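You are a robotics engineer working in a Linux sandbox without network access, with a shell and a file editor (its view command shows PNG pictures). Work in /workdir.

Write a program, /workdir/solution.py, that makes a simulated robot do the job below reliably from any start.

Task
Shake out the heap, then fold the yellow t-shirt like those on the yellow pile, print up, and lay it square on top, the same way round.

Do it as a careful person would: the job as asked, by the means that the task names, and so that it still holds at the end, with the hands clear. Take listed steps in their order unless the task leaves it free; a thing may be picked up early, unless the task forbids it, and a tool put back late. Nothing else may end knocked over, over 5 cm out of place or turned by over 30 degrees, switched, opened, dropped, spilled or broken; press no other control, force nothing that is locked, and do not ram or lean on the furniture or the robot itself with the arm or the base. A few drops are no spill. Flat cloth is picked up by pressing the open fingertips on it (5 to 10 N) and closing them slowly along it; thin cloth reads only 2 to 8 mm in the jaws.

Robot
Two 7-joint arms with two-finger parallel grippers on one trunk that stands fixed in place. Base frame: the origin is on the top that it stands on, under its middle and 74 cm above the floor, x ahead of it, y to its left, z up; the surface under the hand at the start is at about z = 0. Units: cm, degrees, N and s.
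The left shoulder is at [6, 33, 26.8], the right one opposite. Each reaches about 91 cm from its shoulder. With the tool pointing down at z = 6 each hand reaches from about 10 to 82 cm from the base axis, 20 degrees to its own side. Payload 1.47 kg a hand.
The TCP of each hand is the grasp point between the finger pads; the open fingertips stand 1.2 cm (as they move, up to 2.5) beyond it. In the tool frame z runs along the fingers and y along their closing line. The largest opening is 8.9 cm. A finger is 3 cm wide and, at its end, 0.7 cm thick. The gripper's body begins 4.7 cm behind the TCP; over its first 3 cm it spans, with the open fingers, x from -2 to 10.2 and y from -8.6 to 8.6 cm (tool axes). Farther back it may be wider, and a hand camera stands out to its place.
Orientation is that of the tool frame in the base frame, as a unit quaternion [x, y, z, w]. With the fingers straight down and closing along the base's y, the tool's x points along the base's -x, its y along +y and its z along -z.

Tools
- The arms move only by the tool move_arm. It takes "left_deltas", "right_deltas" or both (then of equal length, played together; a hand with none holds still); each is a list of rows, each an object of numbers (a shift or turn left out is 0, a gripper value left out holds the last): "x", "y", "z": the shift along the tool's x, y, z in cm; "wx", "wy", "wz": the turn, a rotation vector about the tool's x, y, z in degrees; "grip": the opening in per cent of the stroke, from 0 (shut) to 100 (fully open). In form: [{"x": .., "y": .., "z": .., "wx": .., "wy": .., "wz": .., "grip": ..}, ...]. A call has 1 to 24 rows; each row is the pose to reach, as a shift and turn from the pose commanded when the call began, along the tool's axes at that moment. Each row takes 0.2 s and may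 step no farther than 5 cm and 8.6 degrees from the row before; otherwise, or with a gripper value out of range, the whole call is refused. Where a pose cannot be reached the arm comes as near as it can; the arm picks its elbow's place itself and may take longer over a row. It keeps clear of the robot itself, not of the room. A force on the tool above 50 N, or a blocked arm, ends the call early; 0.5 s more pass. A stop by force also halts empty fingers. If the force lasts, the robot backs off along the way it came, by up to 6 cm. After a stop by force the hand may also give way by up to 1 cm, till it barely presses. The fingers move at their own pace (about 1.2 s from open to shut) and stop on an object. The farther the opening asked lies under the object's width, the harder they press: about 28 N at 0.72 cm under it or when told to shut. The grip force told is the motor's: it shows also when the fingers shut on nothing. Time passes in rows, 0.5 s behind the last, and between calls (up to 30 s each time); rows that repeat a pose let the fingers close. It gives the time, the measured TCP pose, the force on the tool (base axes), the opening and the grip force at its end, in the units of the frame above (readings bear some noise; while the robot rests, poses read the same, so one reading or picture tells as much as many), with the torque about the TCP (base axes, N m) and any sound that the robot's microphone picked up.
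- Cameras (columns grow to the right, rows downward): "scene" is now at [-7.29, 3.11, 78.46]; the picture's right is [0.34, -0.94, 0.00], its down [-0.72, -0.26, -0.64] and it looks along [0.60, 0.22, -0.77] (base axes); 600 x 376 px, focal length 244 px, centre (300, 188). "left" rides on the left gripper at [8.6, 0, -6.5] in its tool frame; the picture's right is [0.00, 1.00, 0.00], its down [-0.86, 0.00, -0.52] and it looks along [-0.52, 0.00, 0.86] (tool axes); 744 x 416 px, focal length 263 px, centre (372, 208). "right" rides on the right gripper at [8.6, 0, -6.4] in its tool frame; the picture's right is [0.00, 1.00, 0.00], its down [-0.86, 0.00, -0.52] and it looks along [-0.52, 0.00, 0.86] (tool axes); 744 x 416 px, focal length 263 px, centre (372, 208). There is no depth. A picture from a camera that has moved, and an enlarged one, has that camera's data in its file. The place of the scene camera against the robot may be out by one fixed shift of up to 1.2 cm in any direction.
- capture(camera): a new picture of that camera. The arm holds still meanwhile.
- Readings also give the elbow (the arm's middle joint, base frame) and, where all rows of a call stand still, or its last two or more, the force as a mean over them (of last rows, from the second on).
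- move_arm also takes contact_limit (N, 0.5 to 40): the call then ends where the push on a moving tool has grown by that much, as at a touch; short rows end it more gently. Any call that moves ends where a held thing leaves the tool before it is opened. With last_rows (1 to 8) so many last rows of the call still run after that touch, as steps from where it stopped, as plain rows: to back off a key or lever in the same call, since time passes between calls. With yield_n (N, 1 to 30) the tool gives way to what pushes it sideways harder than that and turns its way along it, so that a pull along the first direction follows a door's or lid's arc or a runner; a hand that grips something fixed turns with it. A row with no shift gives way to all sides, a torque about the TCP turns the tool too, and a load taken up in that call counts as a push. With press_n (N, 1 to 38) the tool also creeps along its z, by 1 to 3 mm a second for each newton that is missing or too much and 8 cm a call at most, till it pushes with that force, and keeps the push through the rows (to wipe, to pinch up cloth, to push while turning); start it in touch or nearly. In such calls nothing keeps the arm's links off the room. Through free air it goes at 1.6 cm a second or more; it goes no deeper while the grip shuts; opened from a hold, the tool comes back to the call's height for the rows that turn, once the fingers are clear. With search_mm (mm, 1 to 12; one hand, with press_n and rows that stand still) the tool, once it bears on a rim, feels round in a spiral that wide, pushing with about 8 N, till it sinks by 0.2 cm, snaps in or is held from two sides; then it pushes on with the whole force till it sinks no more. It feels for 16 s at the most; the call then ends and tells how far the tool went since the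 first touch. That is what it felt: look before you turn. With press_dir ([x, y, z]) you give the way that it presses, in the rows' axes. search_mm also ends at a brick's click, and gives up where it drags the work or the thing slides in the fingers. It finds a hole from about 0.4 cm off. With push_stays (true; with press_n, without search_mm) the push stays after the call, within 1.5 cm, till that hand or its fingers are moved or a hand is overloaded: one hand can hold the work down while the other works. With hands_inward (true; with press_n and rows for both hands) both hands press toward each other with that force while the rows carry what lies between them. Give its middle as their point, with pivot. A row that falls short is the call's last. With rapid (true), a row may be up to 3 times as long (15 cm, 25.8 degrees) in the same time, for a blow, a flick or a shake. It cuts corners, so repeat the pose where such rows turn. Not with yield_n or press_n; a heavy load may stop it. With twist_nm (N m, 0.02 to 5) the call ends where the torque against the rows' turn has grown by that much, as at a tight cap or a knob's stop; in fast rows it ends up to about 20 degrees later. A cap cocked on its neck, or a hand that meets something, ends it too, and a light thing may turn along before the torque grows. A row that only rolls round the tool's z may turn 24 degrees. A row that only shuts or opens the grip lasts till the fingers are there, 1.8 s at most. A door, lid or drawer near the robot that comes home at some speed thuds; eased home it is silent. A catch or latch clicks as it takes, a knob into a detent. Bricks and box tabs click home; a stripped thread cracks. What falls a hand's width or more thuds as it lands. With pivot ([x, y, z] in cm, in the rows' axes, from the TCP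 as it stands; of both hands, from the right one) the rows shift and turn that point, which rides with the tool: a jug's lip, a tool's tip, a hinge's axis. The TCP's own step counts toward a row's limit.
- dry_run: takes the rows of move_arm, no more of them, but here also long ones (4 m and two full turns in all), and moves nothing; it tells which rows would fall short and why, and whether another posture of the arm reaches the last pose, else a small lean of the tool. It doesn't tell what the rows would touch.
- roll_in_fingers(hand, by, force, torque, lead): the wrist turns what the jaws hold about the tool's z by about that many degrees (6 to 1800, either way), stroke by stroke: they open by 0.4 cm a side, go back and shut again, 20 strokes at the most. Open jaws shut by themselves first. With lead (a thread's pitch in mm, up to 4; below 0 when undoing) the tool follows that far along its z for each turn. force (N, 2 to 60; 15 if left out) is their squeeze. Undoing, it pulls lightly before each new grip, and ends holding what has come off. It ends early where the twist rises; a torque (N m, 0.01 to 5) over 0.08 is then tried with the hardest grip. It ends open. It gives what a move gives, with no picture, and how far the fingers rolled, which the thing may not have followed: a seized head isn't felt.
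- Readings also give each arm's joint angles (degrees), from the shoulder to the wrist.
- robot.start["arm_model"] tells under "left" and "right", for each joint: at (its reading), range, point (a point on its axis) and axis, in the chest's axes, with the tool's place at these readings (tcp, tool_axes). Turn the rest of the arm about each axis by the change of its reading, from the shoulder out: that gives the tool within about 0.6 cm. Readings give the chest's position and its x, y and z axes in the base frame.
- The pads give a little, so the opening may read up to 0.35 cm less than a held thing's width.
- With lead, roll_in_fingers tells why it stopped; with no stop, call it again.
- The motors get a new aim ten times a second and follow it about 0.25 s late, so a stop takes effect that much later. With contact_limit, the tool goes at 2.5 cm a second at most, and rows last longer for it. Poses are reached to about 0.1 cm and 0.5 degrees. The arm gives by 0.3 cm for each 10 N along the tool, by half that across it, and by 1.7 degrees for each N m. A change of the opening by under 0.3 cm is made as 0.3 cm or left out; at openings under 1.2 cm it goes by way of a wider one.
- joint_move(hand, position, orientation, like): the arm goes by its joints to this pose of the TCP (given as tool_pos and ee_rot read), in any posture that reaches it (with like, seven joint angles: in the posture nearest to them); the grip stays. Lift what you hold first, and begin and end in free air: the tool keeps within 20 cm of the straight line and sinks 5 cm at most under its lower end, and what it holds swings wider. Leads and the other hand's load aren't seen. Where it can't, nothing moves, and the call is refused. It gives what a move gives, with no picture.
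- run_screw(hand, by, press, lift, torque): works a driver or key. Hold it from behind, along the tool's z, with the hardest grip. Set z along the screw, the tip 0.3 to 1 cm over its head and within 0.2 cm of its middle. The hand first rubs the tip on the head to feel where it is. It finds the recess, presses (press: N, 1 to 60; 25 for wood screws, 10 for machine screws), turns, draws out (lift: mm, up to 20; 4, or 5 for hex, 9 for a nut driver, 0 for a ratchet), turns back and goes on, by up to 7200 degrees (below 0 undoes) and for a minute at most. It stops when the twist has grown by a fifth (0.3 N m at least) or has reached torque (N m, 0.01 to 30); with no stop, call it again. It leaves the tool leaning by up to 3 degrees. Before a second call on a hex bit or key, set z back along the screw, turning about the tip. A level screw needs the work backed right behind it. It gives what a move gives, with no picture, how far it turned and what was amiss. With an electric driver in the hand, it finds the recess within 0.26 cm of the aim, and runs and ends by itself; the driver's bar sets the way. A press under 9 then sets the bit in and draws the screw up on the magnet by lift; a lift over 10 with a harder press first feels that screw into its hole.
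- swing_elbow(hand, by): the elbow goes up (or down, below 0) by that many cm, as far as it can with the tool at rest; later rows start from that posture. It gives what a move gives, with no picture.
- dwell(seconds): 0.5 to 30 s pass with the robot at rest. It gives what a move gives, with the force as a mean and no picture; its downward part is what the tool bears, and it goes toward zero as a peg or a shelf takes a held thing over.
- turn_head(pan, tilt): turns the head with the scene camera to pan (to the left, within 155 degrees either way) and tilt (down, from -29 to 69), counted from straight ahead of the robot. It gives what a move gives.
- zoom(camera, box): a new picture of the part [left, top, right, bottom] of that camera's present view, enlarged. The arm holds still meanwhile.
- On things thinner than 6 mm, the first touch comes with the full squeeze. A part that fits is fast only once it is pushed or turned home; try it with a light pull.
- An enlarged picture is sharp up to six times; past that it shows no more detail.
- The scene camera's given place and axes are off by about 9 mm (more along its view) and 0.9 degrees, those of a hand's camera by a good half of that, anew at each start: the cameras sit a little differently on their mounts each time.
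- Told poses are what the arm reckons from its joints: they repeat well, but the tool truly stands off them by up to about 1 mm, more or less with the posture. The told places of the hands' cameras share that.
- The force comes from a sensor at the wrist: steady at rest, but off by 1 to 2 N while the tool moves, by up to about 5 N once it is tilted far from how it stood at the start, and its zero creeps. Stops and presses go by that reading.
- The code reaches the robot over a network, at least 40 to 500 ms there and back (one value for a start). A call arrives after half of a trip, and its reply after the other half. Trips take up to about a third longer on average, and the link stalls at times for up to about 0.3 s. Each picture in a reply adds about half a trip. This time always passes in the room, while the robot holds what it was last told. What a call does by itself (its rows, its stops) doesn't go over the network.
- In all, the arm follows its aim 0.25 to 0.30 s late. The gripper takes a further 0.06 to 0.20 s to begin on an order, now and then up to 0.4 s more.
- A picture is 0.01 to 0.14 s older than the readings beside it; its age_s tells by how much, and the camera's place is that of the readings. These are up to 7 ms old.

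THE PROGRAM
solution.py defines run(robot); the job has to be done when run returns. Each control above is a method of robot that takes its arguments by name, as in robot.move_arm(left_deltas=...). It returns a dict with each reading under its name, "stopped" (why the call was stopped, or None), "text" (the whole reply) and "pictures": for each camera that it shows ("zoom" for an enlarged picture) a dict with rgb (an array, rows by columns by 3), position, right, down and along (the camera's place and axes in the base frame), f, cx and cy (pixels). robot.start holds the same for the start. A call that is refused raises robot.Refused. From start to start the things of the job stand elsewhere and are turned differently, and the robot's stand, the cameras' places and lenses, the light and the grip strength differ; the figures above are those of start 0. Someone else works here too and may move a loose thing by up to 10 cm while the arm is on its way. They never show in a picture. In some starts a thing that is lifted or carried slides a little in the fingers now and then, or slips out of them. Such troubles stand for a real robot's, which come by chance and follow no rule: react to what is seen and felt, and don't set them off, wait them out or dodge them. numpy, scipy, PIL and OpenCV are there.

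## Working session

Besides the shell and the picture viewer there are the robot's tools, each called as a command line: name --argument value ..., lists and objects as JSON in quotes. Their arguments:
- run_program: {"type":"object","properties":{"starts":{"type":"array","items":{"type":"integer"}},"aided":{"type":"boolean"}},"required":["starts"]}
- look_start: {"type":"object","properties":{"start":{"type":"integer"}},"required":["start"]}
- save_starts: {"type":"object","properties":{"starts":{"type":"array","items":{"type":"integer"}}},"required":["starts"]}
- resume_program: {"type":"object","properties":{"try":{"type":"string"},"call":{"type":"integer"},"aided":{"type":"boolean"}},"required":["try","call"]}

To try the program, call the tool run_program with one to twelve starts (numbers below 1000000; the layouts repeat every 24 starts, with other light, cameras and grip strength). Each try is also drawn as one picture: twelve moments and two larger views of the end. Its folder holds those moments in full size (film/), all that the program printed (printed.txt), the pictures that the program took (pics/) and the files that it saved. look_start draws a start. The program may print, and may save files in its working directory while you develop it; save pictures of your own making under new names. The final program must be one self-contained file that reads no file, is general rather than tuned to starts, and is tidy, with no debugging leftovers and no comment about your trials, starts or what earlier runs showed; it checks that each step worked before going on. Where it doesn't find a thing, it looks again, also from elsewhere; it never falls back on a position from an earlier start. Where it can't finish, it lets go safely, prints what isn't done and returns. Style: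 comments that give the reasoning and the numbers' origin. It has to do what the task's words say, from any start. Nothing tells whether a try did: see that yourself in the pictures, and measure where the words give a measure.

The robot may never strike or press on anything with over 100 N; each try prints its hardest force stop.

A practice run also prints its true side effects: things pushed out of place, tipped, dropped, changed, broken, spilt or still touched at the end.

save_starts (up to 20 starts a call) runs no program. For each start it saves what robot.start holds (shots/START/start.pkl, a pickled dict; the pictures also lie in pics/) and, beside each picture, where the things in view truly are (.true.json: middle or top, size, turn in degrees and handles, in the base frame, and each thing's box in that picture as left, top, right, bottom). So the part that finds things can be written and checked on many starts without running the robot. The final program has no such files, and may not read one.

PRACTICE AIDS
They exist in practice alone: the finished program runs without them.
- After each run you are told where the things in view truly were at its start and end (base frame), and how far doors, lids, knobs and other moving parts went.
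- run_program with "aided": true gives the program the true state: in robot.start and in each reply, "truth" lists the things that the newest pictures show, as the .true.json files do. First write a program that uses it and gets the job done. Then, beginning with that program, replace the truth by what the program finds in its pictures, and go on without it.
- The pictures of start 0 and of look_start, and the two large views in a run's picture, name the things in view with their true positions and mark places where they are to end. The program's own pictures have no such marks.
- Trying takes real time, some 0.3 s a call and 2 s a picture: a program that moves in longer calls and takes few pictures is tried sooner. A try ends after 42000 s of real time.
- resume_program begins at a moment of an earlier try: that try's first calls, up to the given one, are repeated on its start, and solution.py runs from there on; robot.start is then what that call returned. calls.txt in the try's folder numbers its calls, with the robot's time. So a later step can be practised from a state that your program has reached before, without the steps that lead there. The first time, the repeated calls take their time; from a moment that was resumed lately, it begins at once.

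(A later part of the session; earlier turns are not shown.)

```bash
cd /workdir; cat work/t19.py; ls runs/015_start11 | tail -30; grep -h RESULT runs/015_start*/log.txt | cut -c1-330; sed -n 1,80p work/cl/a4.py
```

```text
"""pictures of one start from the first fold on; args: run start [regex]"""
exec(open('/workdir/work/view.py').read())
r=int(sys.argv[1]); ims=[];L=[]; pat=sys.argv[2]
for s in sys.argv[3:]:
    d=f'/workdir/runs/{r:03d}_start{s}'
    for f in sorted(glob.glob(d+'/p*.pkl')):
        if re.search(pat,os.path.basename(f)):
            p=load(f); ims.append(cv2.resize(bgr(p),(int(os.environ.get('W',480)),int(int(os.environ.get('W',480))*0.625)),interpolation=cv2.INTER_AREA)); L.append(f'{s}:{p["call"]} '+os.path.basename(f)[5:-4])
print(len(ims)); sheet(ims,'work/a.png',int(os.environ.get('N',4)),None,L)
p042_lifted_zoom.pkl
p043_over_right.pkl
p044_over_scene.pkl
p045_over_zoom.pkl
p046_laid_right.pkl
p047_laid_scene.pkl
p048_laid_zoom.pkl
p049_end-look_right.pkl
p050_end_right.pkl
p051_end_scene.pkl
p052_end_zoom.pkl
p053_smoothing_right.pkl
p054_smoothing_scene.pkl
p055_smoothing_zoom.pkl
p056_end2-look_right.pkl
p057_end2_right.pkl
p058_end2_scene.pkl
p059_end2_zoom.pkl
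p060_end2-look_scene.pkl
p061_end2-look_scene.pkl
p062_end2-look_scene.pkl
p063_end2-look_scene.pkl
p064_end2-look_scene.pkl
p065_end2-look_scene.pkl
p066_end2-look_scene.pkl
p067_fetched-look_scene.pkl
p068_fetched-look_zoom.pkl
pics
printed.txt
solution.py
RESULT end corners [[-5.3, -10.9], [7.4, -11.7], [10.0, 7.8], [-10.1, 11.1]] own [[-9.9, 9.2], [-0.3, 5.2], [-0.8, 5.7], [-4.3, 12.5]] neck [-0.7, 10.2] top 9.8 open 0.3 pile err [-0.7, 0.2] -1.0
RESULT end2 corners [[-5.5, -10.8], [7.4, -11.7], [10.3, 7.9], [-10.6, 11.0]] own [[-9.9, 9.3], [-0.1, 5.1], [-0.6, 5.6], [-4.2, 12.5]] neck [-0.6, 10.2] top 9.5 open 0.3 pile err [-0.7, 0.2] -1.0
RESULT end corners [[-9.0, -10.1], [8.6, -10.3], [12.0, 8.4], [-8.7, 10.2]] own [[-2.7, 8.6], [4.1, 7.7], [-0.3, 5.4], [2.2, 6.0]] neck [1.1, 10.6] top 8.3 open 0.3 pile err [0.2, -0.1] -1.3
RESULT end2 corners [[-8.8, -10.1], [8.8, -10.2], [12.3, 8.7], [-9.0, 10.1]] own [[-3.0, 8.7], [4.3, 7.8], [-0.1, 5.2], [2.2, 6.2]] neck [0.9, 10.9] top 7.3 open 0.3 pile err [0.2, -0.1] -0.3
RESULT end corners [[-6.5, -7.6], [8.0, -9.6], [11.5, 8.4], [-5.9, 10.7]] own [[-5.9, 10.7], [5.3, 7.8], [-2.7, 3.3], [2.8, 7.8]] neck [3.6, 9.6] top 10.0 open 0.2 pile err [1.2, -0.4] 1.3
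RESULT end2 corners [[-6.7, -7.4], [8.0, -9.6], [11.9, 8.3], [-6.0, 10.8]] own [[-6.0, 10.8], [5.4, 7.8], [-2.6, 3.2], [2.9, 8.0]] neck [5.0, 9.6] top 9.8 open 0.3 pile err [1.2, -0.4] 1.3
RESULT end corners [[-10.7, 8.5], [-8.8, -10.7], [8.5, -7.2], [5.9, 11.9]] own [[-3.5, 8.4], [4.7, 11.4], [-1.3, 9.7], [1.4, 5.9]] neck [-0.9, 11.1] top 9.5 open 0.3 pile err [-0.2, 0.2] -1.4
RESULT end corners [[-9.0, 10.6], [-6.6, -10.7], [8.9, -7.4], [8.6, 10.5]] own [[-1.3, 7.7], [5.5, 9.1], [-1.2, 5.6], [5.3, 3.8]] neck [-1.3, 10.7] top 9.1 open 0.3 pile err [0.6, 0.5] -0.2
RESULT end corners [[-6.8, -3.6], [6.8, -11.6], [12.4, 5.0], [-5.5, 12.7]] own [[0.5, 13.4], [6.0, 7.4], [5.0, 6.6], [-3.6, 6.1]] neck [5.8, 9.9] top 9.0 open 0.3 pile err [1.2, -1.0] 0.7
RESULT end2 corners [[-6.9, -3.4], [6.7, -11.5], [13.1, 4.9], [-5.5, 12.8]] own [[0.2, 13.9], [6.5, 7.6], [5.5, 6.7], [-3.7, 5.9]] neck [6.3, 10.2] top 8.7 open 0.3 pile err [1.2, -1.0] 0.7
RESULT end corners [[-10.8, 9.0], [-7.5, -8.7], [9.0, -4.7], [12.0, 10.5]] own [[-2.0, 10.6], [6.3, 12.2], [4.6, 11.4], [2.8, 5.5]] neck [-0.6, 11.2] top 9.0 open 0.3 pile err [0.1, -1.2] -0.3
RESULT end2 corners [[-10.8, 9.0], [-6.5, -9.5], [9.1, -4.8], [12.2, 10.5]] own [[-1.9, 10.7], [6.1, 12.2], [5.1, 11.5], [3.0, 5.6]] neck [-0.4, 11.2] top 8.4 open 0.3 pile err [0.1, -1.2] -0.3
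RESULT end corners [[-7.7, -8.5], [9.1, -10.1], [9.7, 7.9], [-5.1, 12.7]] own [[-3.9, 13.0], [7.2, 8.5], [-1.0, 4.4], [4.5, 3.1]] neck [2.6, 9.2] top 9.1 open 0.2 pile err [0.9, -0.0] -0.2
RESULT end2 corners [[-7.7, -8.5], [9.1, -10.1], [11.0, 7.9], [-5.4, 12.7]] own [[-4.3, 12.9], [8.3, 8.5], [-1.0, 4.4], [4.7, 3.1]] neck [3.0, 9.1] top 7.9 open 0.3 pile err [0.9, -0.0] -0.2
RESULT end corners [[-13.0, 5.8], [-2.4, -11.9], [10.0, -1.0], [8.4, 11.2]] own [[-1.3, 6.7], [8.7, 4.9], [7.8, 11.2], [-5.2, 12.0]] neck [-0.1, 9.5] top 8.6 open 0.3 pile err [0.1, -0.2] 0.4
RESULT end2 corners [[-13.1, 5.9], [-2.7, -11.7], [10.0, -1.0], [7.7, 11.7]] own [[-1.3, 6.7], [8.5, 5.0], [7.1, 11.6], [-5.7, 12.2]] neck [-0.6, 9.8] top 8.4 open 0.3 pile err [0.1, -0.2] 0.4
from a3 import *
def run(i,bite=3.0,p_up=0,p_hang=0,p_end=None,speed=12,over=2,low=0.7,x0=0,wait=0.7):
    c=pickle.load(open(f'p{i}.pkl','rb')); c.grip(bite,x0); y=c.pose[1]; D=22.5-bite; E=-11.5+bite; p_end=p_hang if p_end is None else p_end
    c.move([(x0,y+.5,4,p_up),(x0,y+4,11,p_up),(x0,y+12,20,p_up),(x0,y+16,D+9,p_up)],20,hold=0.3); c.move([(x0,y+16,D+9,p_hang)],20,hold=wait); h=c.draw('below',150,5)
    c.box=(np.array([0,0.]),np.array([9.45,11.45])); c.x[:,1]+=E+D+over-c.pose[1]; c.pose[1]=E+D+over
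    c.move([(x0,E+D+over,Z+D,p_hang),(x0,E+.5*D,Z+low*D-over/4,(p_hang+p_end)/2),(x0,E+2.5,7.9,p_end),(x0,E,5.6,p_end)],speed); c.release(0.7)
    r=(c.x-c.x0)[:,:2]; r-=r.mean(0); return c.draw('top',150,5),np.r_[np.sqrt((r*r).sum(1).mean()),c.m0[0]-c.measure()[0]],h
def go(a):
    im,m,h=run(a[0],**a[1]); cv2.putText(im,' '.join(f'{k[:3]}{v}' for k,v in a[1].items()),(2,12),0,0.33,(0,0,255)); return np.vstack([im,h[35:115]]),m
def sweep(V,sets=(0,1,3,4,6,7)):
    R=Pool(2).map(go,[(i,n) for i in sets for n in V],1); k=len(V); n=len(sets)
    cv2.imwrite('../a.png',np.vstack([np.hstack([r[0] for r in R[i*k:i*k+k]]) for i in range(n)]))
    M=np.array([r[1] for r in R]).reshape(n,k,2)
    for j,v in enumerate(V): print(M[:,j].mean(0).round(2),M[:,j,0].round(1),M[:,j,1].round(1),v)
if __name__=='__main__':
    sweep([dict(),dict(p_hang=-20),dict(p_hang=-45),dict(p_hang=-70),dict(p_up=-45,p_hang=-45),dict(p_up=-45,p_hang=0),dict(p_end=-45),dict(p_hang=-45,p_end=0),dict(p_hang=-45,speed=40),dict(p_hang=-45,low=0.55),dict(bite=5),dict(bite=5,p_hang=-45)])
```

```bash
cd /workdir; W=400 N=4 python3 work/t19.py 15 '(across-meas.*right|lifted_zoom|over_zoom|end-look_right)' 11 19 10 21 23 16
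```

```text
16
```

View /workdir/work/a.png

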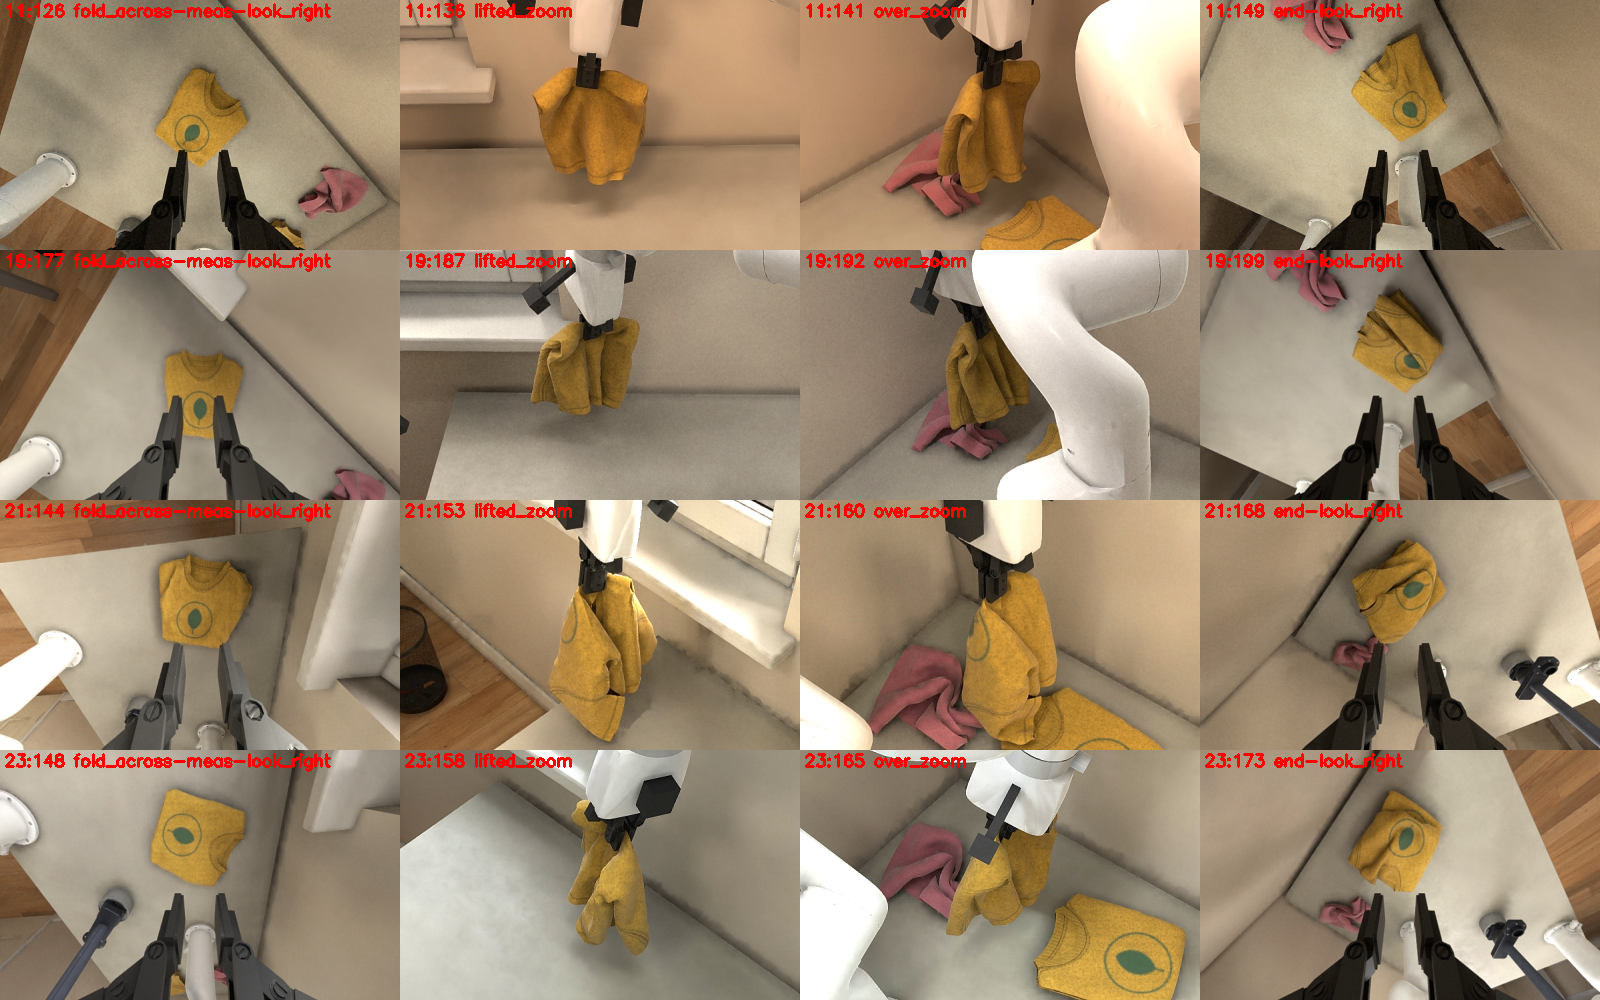

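```bash
cd /workdir; cat work/plan.py; cat work/t40.py; cat work/mock.py | head -150; cat work/all.sh
```

```text
import sys,time
exec(open('/workdir/work/view.py').read()); exec(open('/workdir/src/d_job.py').read())
src=open('/workdir/work/mock.py').read(); exec(src[src.index('PILES={'):src.index('def al(')])
if not os.path.exists('work/rooms24.pkl'):
    R={}
    for s in range(24):
        m=find_room(list(pickle.load(open(f'shots/{s}/start.pkl','rb'))['pictures'].values())); R[s]=(m.angle,m.low,m.high)
    pickle.dump(R,open('work/rooms24.pkl','wb'))
R=pickle.load(open('work/rooms24.pkl','rb'))
def job_of(s):
    j=Job.__new__(Job); j.room=Room(*R[s]); j.pile=Frame(PILES[s][:2],PILES[s][2]); j.pile_hand=RIGHT; return j
def parts(room,hand,poses,joints):
    balls,(places,frames)=balls_of(hand,joints),links(hand,joints)
    tcp=places[...,6,:]+HAND_LENGTH*frames[...,6,:,2]
    own=np.where(LINK==6,post_gap(balls,SHOULDER[hand],6,33),99)-RADII
    mast=np.minimum(post_gap(balls,vec(0,0),2.5,90),post_gap(balls,vec(3,0),4.5,10))-RADII
    wall=room.gaps(balls)-RADII
    stops=np.minimum(joints-JOINT_RANGE[0],JOINT_RANGE[1]-joints)
    return f'own {own.min():.1f}(b{own.argmin()}) mast {mast.min():.1f} wall {wall.min():.1f}(b{wall.argmin()}) stop {stops.min():.0f}(j{stops.argmin()+1}) j6 {joints[5]:.0f} miss {norm(tcp-poses[:3]):.1f} q {np.round(joints).astype(int).tolist()}'
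class FakeArms(Arms):
    def __init__(s,room): s.room=room; s.q={h:elbow_up(h,s.rest_pose(h)) for h in HANDS}
    def joints(s,h): return s.q[h]
def places(s,j):
    f=f'/tmp/places{s}.pkl'
    if not os.path.exists(f):
        P=j.pile.world(lattice(np.arange(-9,10,3),np.arange(-11,12,3)).reshape(-1,2))
        pickle.dump([(w,fr.origin,fr.angle) for w,fr in Layout(j.room,np.r_[P,[PINK.get(s,(-2,-62))]]).flat_places()],open(f,'wb'))
    return [(w,Frame(o,a)) for w,o,a in pickle.load(open(f,'rb'))]
exec(open('/workdir/work/plan.py').read())
import json
T={}
for f in glob.glob('runs/01[0145]_start*/p0*.pkl'):
    s=int(re.search(r'start(\d+)',f).group(1))%24
    if 'survey' not in f and s in T and len(T[s])>=3: continue
    try: p=pickle.load(open(f,'rb'))
    except Exception: continue
    for k,v in (p.get('truth') or {}).items(): T.setdefault(s,{}).setdefault(k,v)
for s in range(28):
    for f in glob.glob(f'shots/{s}/pics/*.true.json'):
        for t in json.load(open(f))['things']: T.setdefault(s%24,{}).setdefault(t['name'],[t])
pickle.dump(T,open('work/truth24.pkl','wb'))
ims=[];L=[]
for s in range(24):
    j=job_of(s); im=np.full((330,320,3),255,np.uint8); K=2.0
    px=lambda p: tuple(np.round([160-np.asarray(p)[1]*K,200-np.asarray(p)[0]*K]).astype(int).tolist())
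    r=j.room; c=[np.array([u,v])@r.axes for u,v in ((r.low[0],r.low[1]),(r.high[0],r.low[1]),(r.high[0],r.high[1]),(r.low[0],r.high[1]))]
    cv2.polylines(im,[np.array([px(p) for p in c])],True,(0,0,0),1)
    for p,rad in (((6,33),6),((6,-33),6),((0,0),4.5)): cv2.circle(im,px(p),int(rad*K),(90,90,90),-1)
    cv2.fillPoly(im,[np.array([px(j.pile.world(p)) for p in ((-9.5,-11.5),(9.5,-11.5),(9.5,11.5),(-9.5,11.5))])],(0,200,255)); cv2.circle(im,px(j.pile.world((0,9))),4,(0,0,0),-1)
    pk=T[s].get('pink cloth')
    if pk and 'corners' in pk[0]:
        cv2.fillPoly(im,[np.array([px(p[:2]) for p in pk[0]['corners']])],(150,120,255))
    d=[y for y in np.arange(11.5,80,1) if r.free(j.pile.world(np.array([(x,y) for x in (-9,0,9)]))).min()<0]
    print(s,'pile',j.pile.origin.round(),round(j.pile.angle),'lane',d[0]-11.5 if d else 99,'pink',j.pile.local(np.array(pk[0]['corners'])).round().tolist() if pk else None, pk[0].get('top_z') if pk else None)
    ims.append(im);L.append(str(s))
sheet(ims,'work/a.png',6,None,L)
"""Kinematic stand-in with a scripted cloth, to find crashes and planning dead ends."""
import sys, os, pickle, time, shutil, numpy as np, cv2
from scipy.spatial.transform import Rotation as Rot
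PILES={0:(35,-41,0),1:(-30,-38,-60),2:(28,-48,10),3:(-27,-42,-20),4:(-20,-38,-45),5:(30,-55,0),6:(-32,-41,-55),7:(22,-55,10),8:(-21,-40,-20),9:(-25,-37,-45),10:(-22,-38,-40),11:(32,-48,0),
12:(-25,-35,-40),13:(16,-56,0),14:(-24,-35,-45),15:(-28,-42,-70),16:(12,-58,0),17:(12,-54,-15),18:(25,-64,0),19:(30,-55,0),20:(22,-56,0),21:(-26,-45,-35),22:(31,-50,-20),23:(-34,-41,-35)}
PILES.update({0:(34.1,-38.3,1),1:(-31.4,-39.1,-59),12:(-23.5,-36.6,-37),13:(19,-55.4,-10),15:(-27.7,-41.2,-76),17:(14.4,-61.2,-14),18:(26.1,-59.9,3),22:(32.2,-58.7,-24),3:(-26.8,-44.1,-26),4:(-18.6,-39.1,-44),5:(32.6,-60.4,16),8:(-19.8,-39.2,-30)})
PILES.update({6:(-30.3,-41.2,-58),9:(-24,-37.3,-49),10:(-20.7,-38.9,-47),14:(-24.3,-34.5,-46),21:(-26.8,-44.2,-46),23:(-31.8,-40,-30),16:(11.4,-56.7,-5),2:(30,-48,10),7:(22,-55,0),11:(32,-48,5),19:(30,-60,10),20:(24,-58,0)})
PINK={0:(58,-46),2:(58,-43),5:(58,-56),7:(54,-52),11:(58,-44),13:(45,-50),16:(45,-50),17:(47,-54),18:(60,-58),19:(60,-55),20:(55,-52),22:(58,-50)}
def al(a): return np.array([np.cos(np.radians(a)),np.sin(np.radians(a))])
def W(o,a,P): P=np.array(P,float); return o+P[...,:1]*al(a-90)+P[...,1:]*al(a)
def hd(v): return np.degrees(np.arctan2(v[1],v[0]))
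HALF=[(15,0),(15,22),(16.5,23.5),(22,31),(14,39),(5,42)]
TEE=HALF+[(-x,y) for x,y in HALF[::-1]]
def circ(c,r): return np.array([c+r*al(a) for a in range(0,360,20)])
class Refused(Exception): pass
class Mock:
    Refused=Refused
    def __init__(s,start,seed=0):
        s.rng=np.random.default_rng(seed+start); s.start=dict(pickle.load(open(f'/workdir/shots/{start}/start.pkl','rb'))); d=s.start
        s.p={h:np.array(d[h+'_tool_pos'],float) for h in('left','right')}; s.R={h:Rot.from_quat(d[h+'_ee_rot']).as_matrix() for h in s.p}
        s.q={h:np.array(d[h+'_joint angles'])*M.JOINT_SENSE[h] for h in s.p}; s.room=M.find_room(list(d['pictures'].values())); s.worst=(99,''); s.fz={h:0 for h in s.p}; s.swings=0
        s.w={h:8.9 for h in s.p}; s.held={h:False for h in s.p}; s.clock=0; s.pan,s.tilt=d['head pan, tilt']; s.f=d['pictures']['scene']['f']; s.vel={h:np.array([1.,0]) for h in s.p}
        c=np.array(M.HEAPS[start]); a=s.rng.uniform(0,360); s.pile=PILES[start]; s.pink=np.array(PINK.get(start,(-2,-62)),float)
        s.set(c,a,[(11,0),(6,6),(4,11),(-5,8),(-10,6),(-9,-5),(0,-11),(7,-7)],None); s.stage=0; s.maxstep=0; s.tr=[]
        d['truth']=s.truth()
    def set(s,o,a,poly,green,corners=None,neck=(0,0),z=0.5):
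        s.o,s.a,s.z=o,a,z; s.poly=W(o,a,poly); s.green=None if green is None else W(o,a,green)
        s.corners=W(o,a,corners if corners is not None else [(1,1),(2,2),(3,3),(4,1)]); s.neck=W(o,a,neck)
    def truth(s):
        return [dict(name='yellow t-shirt',centre=[*s.o,1],own_corners=[[*c,0.1] for c in s.corners.round(1).tolist()],neck=[*s.neck.round(1).tolist(),0.1],lies_open=0,top_z=1,corners=[[*c,0.1] for c in s.corners.round(1).tolist()]),dict(name='folded yellow t-shirt',centre=[*s.pile[:2],3.1],yaw=s.pile[2]-90)]
    def reply(s,**k):
        r=dict(stopped=None,text='',clock=round(s.clock,1),pictures={},truth=s.truth())
        both=all(s.held.values()); v=s.p['left']-s.p['right']; pull=max(np.linalg.norm(v)-getattr(s,'taut',99),0)*0.8 if both else 0
        for h in s.p:
            r.update({h+'_tool_pos':s.p[h].round(2).tolist(),h+'_ee_rot':Rot.from_matrix(s.R[h]).as_quat().round(3).tolist(),h+'_force':(v/np.linalg.norm(v)*pull*(-1 if h=='left' else 1)).round(1).tolist()[:2]+[s.fz[h]],
                      h+'_gripper_width':0.35 if s.held[h] else round(s.w[h],2),h+'_elbow':M.links(h,s.q[h])[0][3].tolist(),h+'_joint angles':(s.q[h]*M.JOINT_SENSE[h]).round(1).tolist()})
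        r.update(k); return r
    def move_arm(s,left_deltas=None,right_deltas=None,rapid=False,press_n=None,**k):
        was=dict(s.held); n=0; rel={}
        for h,rows in (('left',left_deltas),('right',right_deltas)):
            if not rows: continue
            if not 1<=len(rows)<=24 or (n and n!=len(rows)): raise Refused('rows')
            n=len(rows); p0,R0=s.p[h].copy(),s.R[h].copy()
            for r in rows:
                assert all(type(v) is float for v in r.values()),r
                p=p0+R0@[r.get(c,0) for c in 'xyz']; R=R0@Rot.from_rotvec([r.get('w'+c,0) for c in 'xyz'],degrees=True).as_matrix()
                m=3 if rapid else 1; turn=np.degrees(Rot.from_matrix(s.R[h].T@R).magnitude())
                if np.linalg.norm(p-s.p[h])>5*m-0.1 or turn>8.6*m-0.1: raise Refused(f'step {np.linalg.norm(p-s.p[h])} {turn}')
                if np.linalg.norm((p-s.p[h])[:2])>1: s.vel[h]=(p-s.p[h])[:2]
                P0,P1=M.pose_of(h,s.p[h],s.R[h],s.q[h][6]),M.pose_of(h,p,R,s.q[h][6]); P1[3]=P0[3]+M.wrap(P1[3]-P0[3]); s.q[h]=M.joints_along(h,P0+np.array([[.33],[.67],[1]])*(P1-P0),s.q[h])[-1]
                s.worst=min(s.worst,(round(float(s.room.clearance(h,P1,s.q[h])),1),f'{h} {M.T.tag} {M.T.n+1}')); s.fz[h]=7 if press_n else 0
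                s.p[h],s.R[h]=p,R
                assert p[2]>2.0,('too low',p)
                if 'grip' in r:
                    if not 0<=r['grip']<=100: raise Refused('grip')
                    s.w[h]=r['grip']*0.089
                    if r['grip']>10 and s.held[h]: s.held[h]=False; rel[h]=p
            if press_n: s.p[h][2]=min(s.p[h][2]-0.1,2.7+s.z*(s.z>3)); s.held[h]=s.w[h]<0.1; s.taut=np.linalg.norm(s.p['left']-s.p['right']); s.taut+=s.rng.uniform(0,5 if s.taut>33 else 1); s.lifted=False
            if s.held[h] and s.p[h][2]>40: s.lifted=True
        s.clock+=0.2*n+0.6+(1.2 if press_n else 0)
        one=[h for h in s.p if s.held[h]]
        if len(one)==1 and s.stage<2 and s.lifted and s.p[one[0]][2]<14:
            s.lifted=False; h=one[0]; s.set(s.p[h][:2].copy(),hd(-s.vel[h]),[(0,0),(8,20),(7,34),(s.rng.uniform(-5,5),s.rng.uniform(38,46)),(-8,30)],None)
        if len(rel)==2:
            tag=M.T.tag; o=(rel['left']+rel['right'])[:2]/2; a=hd(-s.vel['left']-s.vel['right'])+s.rng.normal(0,2); k=s.rng.choice([-1,1])
            TEE=np.r_[M.HALF_PATTERN,M.HALF_PATTERN[::-1]*(-1,1)]
            if tag.startswith(('shake_out','by_diag')):
                A,B=M.HEM_CORNER*(k,1),M.SLEEVE_TIP*(-k,1); f=M.Frame((A+B)/2,hd(B-A)+90); L=f.local(M.PATTERN.points); L[:,1]=abs(L[:,1]); L[:,0]*=s.rng.choice([-1,1])
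                im=np.zeros((400,400),np.uint8); im[tuple(np.round(L*4+200).astype(int).T)]=1; im=cv2.morphologyEx(im,cv2.MORPH_CLOSE,np.ones((3,3),np.uint8))
                c=max(cv2.findContours(im,0,1)[0],key=len)[::3,0,::-1]; s.up=s.rng.random()<0.5
                s.set(o,a,(c-200)/4,L[np.argmin(np.linalg.norm(M.PATTERN.points-M.PRINT_MIDDLE,axis=1))] if s.up else None); s.stage=3
            elif tag.startswith('by_sleeves'): s.set(o+31.5*al(a)+s.rng.normal(0,0.7,2),a+180,np.minimum(TEE,(99,33)),None); s.up=s.rng.random()<0.6
            elif tag.startswith('by_hem'): s.set(o-1.5*al(a)+s.rng.normal(0,0.7,2),a,TEE,(0,29) if s.up else None); s.stage=4; s.up=True
            elif tag.startswith('fold'):
                s.stage+=1
                if s.stage==5: s.set(s.o,s.a,np.minimum(TEE,(9.0,99)),(0,29))
                if s.stage==6: s.set(s.o,s.a,np.clip(TEE,(-9,-99),(9,99)),(0,29))
                if s.stage==7: s.set(s.o,s.a,[(9.3,21),(9.3,43),(-9.3,43),(-9.3,21)],(0,28.5),z=1.5)
        if len(rel)==1 and s.stage>=6 and M.T.tag.startswith('stack'): s.set(np.array(s.pile[:2],float),s.pile[2],[(9.5,10.5),(-9.5,10.5),(-9.5,-10.5),(9.5,-10.5)],(0,-3.5),z=6)
        if len(rel)==1 and M.T.tag.startswith('set_down'): s.set(list(rel.values())[0][:2],0,[(11,0),(6,6),(4,11),(-5,8),(-10,6),(-9,-5),(0,-11),(7,-7)],None); s.stage=0
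        return s.reply()
    def turn_head(s,pan,tilt):
        if abs(pan)>155 or not -29<=tilt<=69: raise Refused('head')
        s.pan,s.tilt=pan,tilt; s.clock+=1.3; return s.reply()
    def dry_run(s,**k): return {}
    def dwell(s,seconds): s.clock+=seconds; return s.reply()
    def swing_elbow(s,hand,by):
        P=M.pose_of(hand,s.p[hand],s.R[hand],s.q[hand][6]); q=s.q[hand]
        for _ in range(150):
            c=M.approach(hand,q+2*np.r_[np.eye(7)[[0,2]],-np.eye(7)[[0,2]]],np.tile(P,(4,1)),3); c=c[((c>M.JOINT_RANGE[0]+3)&(c<M.JOINT_RANGE[1]-3)).all(1)]
            if not len(c): break
            z=M.links(hand,c)[0][:,3,2]
            if z.max()<M.links(hand,q)[0][3,2]+1e-3: break
            q=c[z.argmax()]
        s.q[hand]=q; s.clock+=1.5; s.swings+=1; return s.reply()
    def joint_move(s,hand,position,orientation,like):
        q=np.array(like)*M.JOINT_SENSE[hand]; Q=s.q[hand]+np.linspace(0,1,9)[:,None]*(q-s.q[hand]); pl,fr=M.links(hand,Q); tcp=pl[:,6]+M.HAND_LENGTH*fr[:,6,:,2]
        s.worst=min(s.worst,(round(float((s.room.gaps(M.balls_of(hand,Q))-M.RADII).min()),1),f'{hand} jm {M.T.n+1}')); s.maxstep=max(s.maxstep,round(float(np.linalg.norm(tcp-np.linspace(tcp[0],tcp[-1],9),axis=1).max()),1))
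        assert np.linalg.norm(tcp[-1]-position)<1.5,(tcp[-1],position); s.clock+=0.8+abs(q-s.q[hand]).max()/60; s.q[hand]=q; s.p[hand]=np.array(position); s.R[hand]=Rot.from_quat(orientation).as_matrix(); s.swings+=1; return s.reply()
    def cam(s,c):
        if c=='scene':
            a=np.r_[al(s.pan)*np.cos(np.radians(s.tilt)),-np.sin(np.radians(s.tilt))]; r=np.r_[al(s.pan-90),0]
            return dict(position=np.r_[-7.7*al(s.pan),78],right=r,down=np.cross(a,r),along=a,f=s.f,cx=300,cy=188),(600,376)
        R=s.R[c]; return dict(position=s.p[c]+R@[8.6,0,-6.5],right=R@[0,1,0],down=R@[-.857,0,-.515],along=R@[-.515,0,.857],f=263,cx=372,cy=208),(744,416)
    def draw(s,p,size):
        im=np.full((size[1],size[0],3),(125,125,118),np.uint8); u,v=np.meshgrid(np.arange(size[0])+.5,np.arange(size[1])+.5); uv=np.dstack([u,v]); im[s.room.inside(M.unproject(p,uv,0))<0]=(140,125,105); o=np.array(s.pile[:2],float); a=s.pile[2]
        for P,z,col in [(circ(s.pink,8),1,(150,70,90)),(W(o,a,[(9.5,10.5),(-9.5,10.5),(-9.5,-10.5),(9.5,-10.5)]),4.1,(170,125,30)),(circ(W(o,a,(0,-3.5)),2.5),4.1,(50,85,55)),(s.poly,s.z,(170,125,30))]+([] if s.green is None else [(circ(s.green,2.5),s.z,(50,85,55))]):
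            D=M.resample(P,0.5); D=np.c_[D,np.full(len(D),z)]; ok=(D-p['position'])@p['along']>3
            if ok.sum()>3: cv2.fillPoly(im,[np.round((M.project(p,D[ok]).clip(-5000,5000)-.5)*16).astype(np.int32)],col,shift=4)
        return dict(p,rgb=im)
    def capture(s,camera): s.clock+=0.15; return s.reply(pictures={camera:s.draw(*s.cam(camera))})
    def zoom(s,camera,box):
        p,size=s.cam(camera); assert all(type(b) is int for b in box); k=min(size[0]/(box[2]-box[0]),size[1]/(box[3]-box[1])); c=np.array([box[0]+box[2],box[1]+box[3]])/2
        p.update(f=p['f']*k,cx=(p['cx']-c[0])*k+size[0]/2,cy=(p['cy']-c[1])*k+size[1]/2); return s.reply(pictures={'zoom':s.draw(p,size)})
if __name__=='__main__':
    import importlib.util
    for start in map(int,sys.argv[1:]):
        d=f'/tmp/mock/{start}'; shutil.rmtree(d,ignore_errors=True); os.makedirs(d); os.chdir(d)
        spec=importlib.util.spec_from_file_location('sol','/workdir/solution.py'); M=importlib.util.module_from_spec(spec); spec.loader.exec_module(M)
        t=time.time(); m=Mock(start); print('---',start); M.run(m)
        print('   clock',round(m.clock),'cpu',round(time.time()-t),'swings',m.swings,'dev',m.maxstep,'worst',m.worst)
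#!/bin/bash
cd /workdir; export OMP_NUM_THREADS=1
python3 work/mock.py $(seq 0 11) > /tmp/m1.txt 2>&1 &  python3 work/mock.py $(seq 12 23) > /tmp/m2.txt 2>&1; wait
cat /tmp/m1.txt /tmp/m2.txt | grep -v "at call" | cut -c1-160 | tr '\n' '|' | sed 's/---/\n/g'
```

```bash
cd /workdir; cat work/cl/cl.py | head -120; cat work/cl/a3.py | head -40; python3 work/t40.py
```

```text
"""my own toy model of a folded shirt: mass-spring sheet with bending, self contact and friction"""
import os; os.environ['OMP_NUM_THREADS']=os.environ['OPENBLAS_NUM_THREADS']='1'
import numpy as np, cv2, pickle, time, sys
from scipy import sparse
from scipy.spatial import cKDTree
from scipy.spatial.transform import Rotation as Rot
G=981.; norm=lambda v: np.sqrt((v*v).sum(-1))
class Cloth:
    def __init__(s,c=2.3,wave=2500.,h=1.7,mu=0.6,mut=0.7,half=15.3,L=42.5,seed=0,shear=0.25):
        nx,ny=int(round(2*half/h))+1,int(round(L/h))+1; s.nx,s.ny=nx,ny
        u,v=np.meshgrid(np.linspace(-half,half,nx),np.linspace(0,L,ny),indexing='ij'); s.uv=np.c_[u.ravel(),v.ravel()]
        I=np.arange(nx*ny).reshape(nx,ny); T=[]
        for i in range(nx-1):
            for j in range(ny-1):
                a,b,c_,d=I[i,j],I[i+1,j],I[i+1,j+1],I[i,j+1]
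                T+=[(a,b,c_),(a,c_,d)] if (i+j)%2 else [(a,b,d),(b,c_,d)]
        from scipy.spatial import Delaunay
        r=np.random.default_rng(seed); J=r.uniform(-0.22,0.22,(nx,ny,2))*h; J[:,1::2,0]+=0.22*h; J[:,0::2,0]-=0.22*h; J[[0,-1],:,0]=0; J[:,[0,-1],1]=0; J[:,1::2,0]-=0.22*h; J[1:-1,0::2,0]+=0.22*h; J[[0,-1],:,0]=0; s.uv=s.uv+0.15*J.reshape(-1,2)
        s.T=T=np.array(T); n=s.n=nx*ny; E={}
        for t in T:
            for k in range(3): E.setdefault(tuple(sorted((t[k],t[(k+1)%3]))),[]).append(t[(k+2)%3])
        e=np.array(list(E)); s.L0=norm(s.uv[e[:,0]]-s.uv[e[:,1]])
        s.D=sparse.csr_matrix((np.tile([1.,-1.],len(e)),(np.repeat(np.arange(len(e)),2),e.ravel())),shape=(len(e),n)); s.Dt=s.D.T.tocsr()
        s.k=np.where(s.L0>1.22*h,shear,1.0)*wave**2/h**2
        rows=[];cot=lambda a,b: a@b/abs(a[0]*b[1]-a[1]*b[0]); R=[];C=[];V=[]
        for (a,b),o in E.items():
            if len(o)<2: continue
            x0,x1,x2,x3=s.uv[[a,b,*o]]; c01,c02,c03,c04=cot(x1-x0,x2-x0),cot(x1-x0,x3-x0),cot(x0-x1,x2-x1),cot(x0-x1,x3-x1)
            R+=[len(rows)]*4; C+=[a,b,*o]; V+=[c03+c04,c01+c02,-c01-c03,-c02-c04]; rows.append(0)
        K=sparse.csr_matrix((V,(R,C)),shape=(len(rows),n)); Q=(K.T@K).tocsr()
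        z=0.5*s.uv[:,1]**2; Q*= c**3*G*(2*half*L/h**2)/(z@Q@z); s.Q=Q
        H=s.H=np.array([(a,b,*o) for (a,b),o in E.items() if len(o)==2]); m=len(H)
        s.S=sparse.csr_matrix((np.ones(4*m),(H.T.ravel(),np.arange(4*m))),shape=(n,4*m))
        p=s.uv[H]; el=norm(p[:,1]-p[:,0]); ar=lambda a,b: abs(a[:,0]*b[:,1]-a[:,1]*b[:,0]); s.kb=el**2/(ar(p[:,1]-p[:,0],p[:,2]-p[:,0])+ar(p[:,1]-p[:,0],p[:,3]-p[:,0])); x=np.c_[s.uv,0.0005*s.uv[:,1]**2]; s.th0=np.zeros(m); s.bend(x)
        s.kb*=c**3*G*(2*half*L/h**2)*1e-6/(s.kb*s.th0**2).sum(); s.th0*=0; s.fresh=True
        s.dt=0.4*h/wave; s.mu,s.mut=mu,mut; s.v=np.zeros((n,3)); s.th=0.45; s.held=np.zeros(0,int); s.box=None; s.t=0
    def bend(s,x):
        cr=lambda a,b: np.array([a[1]*b[2]-a[2]*b[1],a[2]*b[0]-a[0]*b[2],a[0]*b[1]-a[1]*b[0]]); dot=lambda a,b: a[0]*b[0]+a[1]*b[1]+a[2]*b[2]
        p=x.T[:,s.H.T]; e=p[:,1]-p[:,0]; a=p[:,2]-p[:,0]; b=p[:,3]-p[:,0]; n1=cr(e,a); n2=cr(b,e); l2=dot(e,e); l=np.sqrt(l2)
        th=np.arctan2(dot(n1,b)*l,dot(n1,n2)); d=(th-s.th0+np.pi)%(2*np.pi)-np.pi; th=s.th0=s.th0+d
        f=-s.kb*(th+0.6*d*(not getattr(s,'fresh',True)))*l; s.fresh=False; f2=n1*(f/dot(n1,n1)); f3=n2*(f/dot(n2,n2)); f1=-f2*(dot(a,e)/l2)-f3*(dot(b,e)/l2)
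        return s.S@np.concatenate([-f1-f2-f3,f1,f2,f3],1).T
    def fold(s,crease=8.6,y0=19.6):
        def bend(a,z,a0,zc,R):  # the part beyond a0 goes under, round (a0,zc)
            t=np.clip((a-a0)/R,0,np.pi); r=z-zc
            return np.where(a<a0,a,a0+r*np.sin(t)-np.maximum(a-a0-np.pi*R,0)),zc+r*np.cos(t)
        u,v=s.uv.T; x,z=bend(abs(u),0*u,crease-0.5,-0.5,0.5); y,z=bend(-v,z,-y0-1.9,-1.7,1.2)
        s.x=np.c_[x*np.sign(u),-y-y0,z-z.min()+0.2]+np.random.default_rng(0).normal(size=(s.n,3))*0.01; s.y0=y0
    def pairs(s):
        x=s.x; P=x[s.T]; cen=P.mean(1); m=cKDTree(x).sparse_distance_matrix(cKDTree(cen),1.45,output_type='ndarray'); i,t=m['i'],m['j']
        ok=norm(s.uv[i]-s.uvc[t])>2.3; i,t=i[ok],t[ok]
        a=P[:,0];e1=P[:,1]-a;e2=P[:,2]-a;N=np.cross(e1,e2);A=(N*N).sum(1)[:,None];g1=np.cross(e2,N)/A;g2=np.cross(N,e1)/A
        d=x[i]-a[t]; b1=(d*g1[t]).sum(1); b2=(d*g2[t]).sum(1); w=np.c_[1-b1-b2,b1,b2]; N=(N/np.sqrt(A))[t]; dist=(d*N).sum(1)
        ok=(w.min(1)>-0.08)&(abs(dist)<s.th+0.25); i,t,w,N,dist=i[ok],t[ok],w[ok],N[ok],dist[ok]; k=len(i)
        s.W=sparse.csr_matrix((np.c_[np.ones(k),-w].ravel(),np.c_[i,s.T[t]].ravel(),np.arange(k+1)*4),shape=(k,s.n)); s.Wt=s.W.T.tocsr(); s.N=N*np.sign(dist)[:,None]
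    def run(s,secs,target=None,damp=2.0):
        s.uvc=s.uv[s.T].mean(1); dt=s.dt; n=int(secs/dt/24)+1; one=np.ones(3); kc=2.0e5; cdt=2*dt
        for b in range(n):
            s.pairs(); x,v=s.x,s.v
            if target is not None: vh=(target((b+1)/n)-x[s.held])/(24*dt)
            for k in range(24):
                xv=x+v*(0.12*dt)
                d=s.D@xv; l=np.sqrt((d*d)@one)
                a=-(s.Dt@(d*(s.k*(1-s.L0/l))[:,None]))
                if k%2==0:
                    r=s.W@x; u=s.W@v; un=(u*s.N)@one; pen=s.th-(r*s.N)@one; fn=np.maximum(kc*0.15*pen-40*un,0)*(pen>0); ut=u-un[:,None]*s.N; sp=np.sqrt((ut*ut)@one)+1e-9
                    ac=s.Wt@(s.N*fn[:,None]-ut*np.minimum(s.mu*fn/sp,0.08/cdt)[:,None])
                    pen=0.15-x[:,2]; N=np.zeros_like(x); N[:,2]=1
                    if s.box is not None:
                        q=abs(x[:,:2]-s.box[0])-(s.box[1]-1.0); q=np.c_[np.maximum(q,0)*np.sign(x[:,:2]-s.box[0]),np.maximum(x[:,2]-3.1,0)]; dq=np.sqrt((q*q)@one)+1e-9; pb=1.3-dq
                        use=pb>pen; pen=np.where(use,pb,pen); N[use]=(q/dq[:,None])[use]
                    un=(v*N)@one; fn=np.maximum(kc*pen-150*un,0)*(pen>0); ut=v-un[:,None]*N; sp=np.sqrt((ut*ut)@one)+1e-9
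                    ac+=N*fn[:,None]-ut*np.minimum(s.mut*fn/sp,0.6/cdt)[:,None]; ac[:,2]-=G; ac+=s.bend(x); ac-=damp*v
                v+=dt*(a+ac)
                if target is not None: v[s.held]=vh
                x+=dt*v
        s.t+=secs
    def grip(s,bite=3.0,x0=0.0,flip=False):
        """fold edge at -y; the bitten part is turned upright between the jaws. Tool frame: origin at the fingertips, z up the fingers."""
        u,v=s.uv.T; near=(abs(s.x[:,0]-x0)<1.75)&(abs(v-s.y0)<bite+0.4); s.held=np.flatnonzero(near)
        d=(v-s.y0)[s.held]; inner=abs(u[s.held])>8.6; side=np.sign(d)*np.minimum(abs(d),1)*(-1 if flip else 1)
        s.loc=np.c_[s.x[s.held,0]-x0,side*np.where(inner,0.18,0.53),bite-abs(d)-0.35*inner*(abs(d)<1)]
        top=s.held[np.argmax(np.where(inner,-9,d*(-1 if flip else 1)))]; s.pose=np.r_[x0,s.x[top,1],0.9,0,0,0]; a=s.x[s.held].copy()
        def tg(t):
            p=s.pose.copy(); p[3]=90*(1-t); p[3]*=-1
            return a*max(1-2*t,0)+(1-max(1-2*t,0))*s.place(p)
        s.run(1.0,tg)
    def release(s,secs=1.0): s.held=s.held[:0]; s.run(secs,damp=5)
    def measure(s):
        u,v=s.uv.T; out=[]
        for sel in (v>37,v<5): out.append(np.ptp(s.x[sel,0]))
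        return out+[s.x[:,2].max()-(4.1 if s.box is not None else 0)]
    def place(s,p): return Rot.from_euler('yxz',[p[4],-p[3],p[5]],degrees=True).apply(s.loc)+p[:3]
    def move(s,path,speed=14.,hold=0.0):
        """poses: x y z pitch (fingers point to -y when positive... see place) roll yaw"""
        path=np.array([s.pose]+[np.r_[p,np.zeros(6-len(p))] for p in path]); d=np.diff(path,axis=0); c=np.r_[0,np.cumsum(np.maximum(norm(d[:,:3]),norm(d[:,3:])/4)+1e-6)]
        T=c[-1]/speed+0.25; ease=lambda t: np.mean(np.clip((t*T-np.linspace(0,0.25,6))/(T-0.25),0,1))
        s.run(T,lambda t: s.place(np.array([np.interp(ease(t)*c[-1],c,q) for q in path.T]))); s.pose=path[-1]
        if hold: s.run(hold,lambda t: s.place(s.pose),damp=6)
    def draw(s,view,size=230,K=7.0,centre=None):
        R={'top':Rot.identity(),'front':Rot.from_euler('zx',[180,-80],degrees=True),'below':Rot.from_euler('y',180,degrees=True),'side':Rot.from_euler('zx',[-90,-85],degrees=True),'obl':Rot.from_euler('zx',[-140,-55],degrees=True)}[view]
        p=R.apply(s.x-(s.x.max(0)+s.x.min(0))/2 if centre is None else s.x-centre); P=p[s.T]; N=np.cross(P[:,1]-P[:,0],P[:,2]-P[:,0]); N/=norm(N)[:,None]; N*=np.sign(N[:,2:]); sh=0.3+0.7*np.clip(N@(0.55,0.35,0.76),0,1)
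        im=np.full((size,size,3),235,np.uint8); uvc=s.uv[s.T].mean(1); f=lambda q: np.round((size/2+K*q[...,:2]*(1,-1))*16).astype(np.int32)
        if s.box is not None and view=='top':
            c=(s.x.max(0)+s.x.min(0))/2 if centre is None else centre; cv2.polylines(im,[f(s.box[0]-c[:2]+s.box[1]*np.array([(1,1),(1,-1),(-1,-1),(-1,1)]))],True,(0,0,0),1,16,4)
        for t in np.argsort(P[:,:,2].mean(1)):
            col=np.array((200,120,60) if abs(uvc[t,0])>9.4 else (30,190,250) if uvc[t,1]>s.y0 else (90,200,120))
            cv2.fillConvexPoly(im,f(P[t]),(col*sh[t]).tolist(),8,4)
        return im
from cl import *
from multiprocessing import Pool
import copy
SETS=[dict(c=1.2,wave=2000,seed=0,mu=1.3,mut=1.3),dict(c=1.0,wave=2000,seed=1,mu=0.9,mut=1.0),dict(c=1.3,wave=2500,seed=2,mu=1.5,mut=1.5),dict(c=1.2,wave=2500,seed=3,shear=0.05,mu=1.2,mut=1.2),dict(c=1.1,wave=1500,seed=4,shear=1,mu=1.2,mut=1.2),dict(c=1.4,wave=2000,seed=5,shear=0.1,mu=1.5,mut=1.5),
 dict(c=0.9,wave=2000,seed=6,mu=1.3,mut=1.3),dict(c=1.1,wave=2000,seed=7,shear=0.1,mu=1.0,mut=1.0)]
d=19.5; e=-8.5; Z=4.1
def lay(c,over=2,speed=12,pitch=0):
    c.move([(0,e+d+over,Z+d,pitch),(0,e+.5*d,Z+.7*d-over/4,pitch),(0,e+2.5,7.9,pitch),(0,e,5.6,pitch)],speed)
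def S_base(c): lay(c)
def S_fast(c): lay(c,speed=45)
def S_long(c): c.move([(0,e+d+11,28)],30,0.3); c.move([(0,e+d+10,Z+d-1),(0,e+.7*d,Z+.5*d),(0,e+4,9),(0,e,5.6)],12)
def S_tiltA(c): c.move([np.r_[c.pose[:3],70]],20,0.3); c.move([np.r_[c.pose[:3],0]],20); lay(c)
def S_pitchA(c): c.move([np.r_[c.pose[:3],40]],20,0.3); lay(c,pitch=40)
def S_pitchB(c): c.move([np.r_[c.pose[:3],-40]],20,0.3); lay(c,pitch=-40)
def S_yaw(c): c.move([(0,e+d+2,Z+d)],12); c.move([(0,e+d*t+(t>0)*1,Z+1.5+d*np.sqrt(1-(1-t)**2)*0.85*t**0.3,0,0,20*(-1)**k*(t>0.1)) for k,t in enumerate(np.linspace(0.9,0,10))],25)
def S_side(c): c.move([(0,e+d+2,Z+d)],12); c.move([(2.5*(-1)**k*(t>0.1),e+d*t+(t>0)*1,Z+1.5+d*np.sqrt(1-(1-t)**2)*0.85*t**0.3) for k,t in enumerate(np.linspace(0.9,0,10))],20)
def S_bounce(c): c.move([(0,e+d+2,Z+d)],12); c.move([(0,e+d*t+(t>0)*1,Z+1.5+d*np.sqrt(1-(1-t)**2)*0.85*t**0.3+5*(k%2==0)) for k,t in enumerate(np.linspace(0.9,0,10))],30)
def S_swing(c): c.move([(0,e+d-12,28)],15,0.5); c.move([(0,e+d+3,24),(0,e+8,13),(0,e,5.6)],60)
def S_arc(c): c.move([(0,e+d+1,Z+d+1)]+[(0,e+d-d*np.sin(a),Z+1.5+(d-1)*np.cos(a)) for a in np.radians([15,30,45,60,75,90])],12)
NAMES=[k for k in list(globals()) if k.startswith('S_')]
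def mk(i):
    c=Cloth(**SETS[i]); c.dt=min(c.dt,3.5e-4); c.fold(); c.run(1.5,damp=10); c.x0=c.x.copy(); c.m0=c.measure(); pickle.dump(c,open(f'p{i}.pkl','wb'))
    c.grip(); y=c.pose[1]; c.move([(0,y+4,11),(0,y+12,20),(0,y+16,28)],hold=0.7)
    c.box=(np.array([0,0.]),np.array([9.45,11.45])); c.x[:,1]+=e+d+2-c.pose[1]; c.pose[1]=e+d+2; pickle.dump(c,open(f'h{i}.pkl','wb')); return c.draw('below',150,5)
def go(a):
    c=pickle.load(open(f'h{a[0]}.pkl','rb')); globals()[a[1]](c); c.release(0.7); r=(c.x-c.x0)[:,:2]; r-=r.mean(0); im=c.draw('top',150,5); cv2.putText(im,a[1][2:],(2,12),0,0.45,(0,0,255))
    return im,np.r_[np.sqrt((r*r).sum(1).mean()),c.m0[0]-c.measure()[0]]
if __name__=='__main__':
    P=Pool(2); h=P.map(mk,range(8)); R=P.map(go,[(i,n) for i in range(8) for n in NAMES],1); k=len(NAMES)
    cv2.imwrite('../a.png',np.vstack([np.hstack([h[i]]+[r[0] for r in R[i*k:i*k+k]]) for i in range(8)]))
    M=np.array([r[1] for r in R]).reshape(8,k,2)
    for j,n in enumerate(NAMES): print(n,M[:,j,0].round(1),M[:,j,1].round(1),M[:,j].mean(0).round(2))
0 pile [ 34. -38.] 1 lane 29.0 pink [[-1.0, 32.0], [3.0, 17.0], [17.0, 27.0], [16.0, 37.0]] 4.6
1 pile [-31. -39.] -59 lane 29.0 pink None None
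2 pile [ 30. -48.] 10 lane 30.0 pink [[-5.0, 38.0], [-3.0, 22.0], [12.0, 30.0], [13.0, 40.0]] 4.6
3 pile [-27. -44.] -26 lane 29.0 pink None None
4 pile [-19. -39.] -44 lane 29.0 pink [[-4.0, 32.0], [0.0, 17.0], [14.0, 27.0], [13.0, 37.0]] 4.6
5 pile [ 33. -60.] 16 lane 28.0 pink [[-4.0, 36.0], [-4.0, 20.0], [12.0, 26.0], [14.0, 36.0]] 4.6
6 pile [-30. -41.] -58 lane 32.0 pink None None
7 pile [ 22. -55.] 0 lane 33.0 pink [[-14.0, 39.0], [-9.0, 24.0], [5.0, 34.0], [4.0, 44.0]] 4.6
8 pile [-20. -39.] -30 lane 30.0 pink None None
9 pile [-24. -37.] -49 lane 32.0 pink [[-15.0, 36.0], [-9.0, 21.0], [4.0, 32.0], [2.0, 42.0]] 4.6
10 pile [-21. -39.] -47 lane 27.0 pink [[-7.0, 33.0], [-2.0, 18.0], [11.0, 29.0], [10.0, 39.0]] 4.6
11 pile [ 32. -48.] 5 lane 31.0 pink [[-9.0, 35.0], [-6.0, 20.0], [9.0, 29.0], [9.0, 39.0]] 4.6
12 pile [-24. -37.] -37 lane 33.0 pink None None
13 pile [ 19. -55.] -10 lane 27.0 pink [[-19.0, 29.0], [-12.0, 15.0], [-1.0, 28.0], [-3.0, 37.0]] 4.6
14 pile [-24. -34.] -46 lane 36.0 pink [[-16.0, 39.0], [-11.0, 24.0], [2.0, 34.0], [1.0, 44.0]] 4.6
15 pile [-28. -41.] -76 lane 10.0 pink None None
16 pile [ 11. -57.] -5 lane 37.0 pink [[-19.0, 38.0], [-13.0, 24.0], [-0.0, 35.0], [-2.0, 45.0]] 4.6
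17 pile [ 14. -61.] -14 lane 25.0 pink [[-25.0, 37.0], [-17.0, 23.0], [-6.0, 37.0], [-9.0, 46.0]] 4.6
18 pile [ 26. -60.] 3 lane 35.0 pink [[-11.0, 41.0], [-8.0, 25.0], [7.0, 35.0], [6.0, 45.0]] 4.6
19 pile [ 30. -60.] 10 lane 33.0 pink [[-7.0, 38.0], [-5.0, 22.0], [10.0, 30.0], [11.0, 40.0]] 4.6
20 pile [ 24. -58.] 0 lane 34.0 pink None None
21 pile [-27. -44.] -46 lane 30.0 pink [[-15.0, 34.0], [-10.0, 19.0], [4.0, 29.0], [3.0, 39.0]] 4.6
22 pile [ 32. -59.] -24 lane 15.0 pink [[-25.0, 26.0], [-15.0, 14.0], [-6.0, 29.0], [-11.0, 38.0]] 4.6
23 pile [-32. -40.] -30 lane 37.0 pink [[-4.0, 43.0], [-3.0, 27.0], [13.0, 33.0], [15.0, 43.0]] 4.6
```

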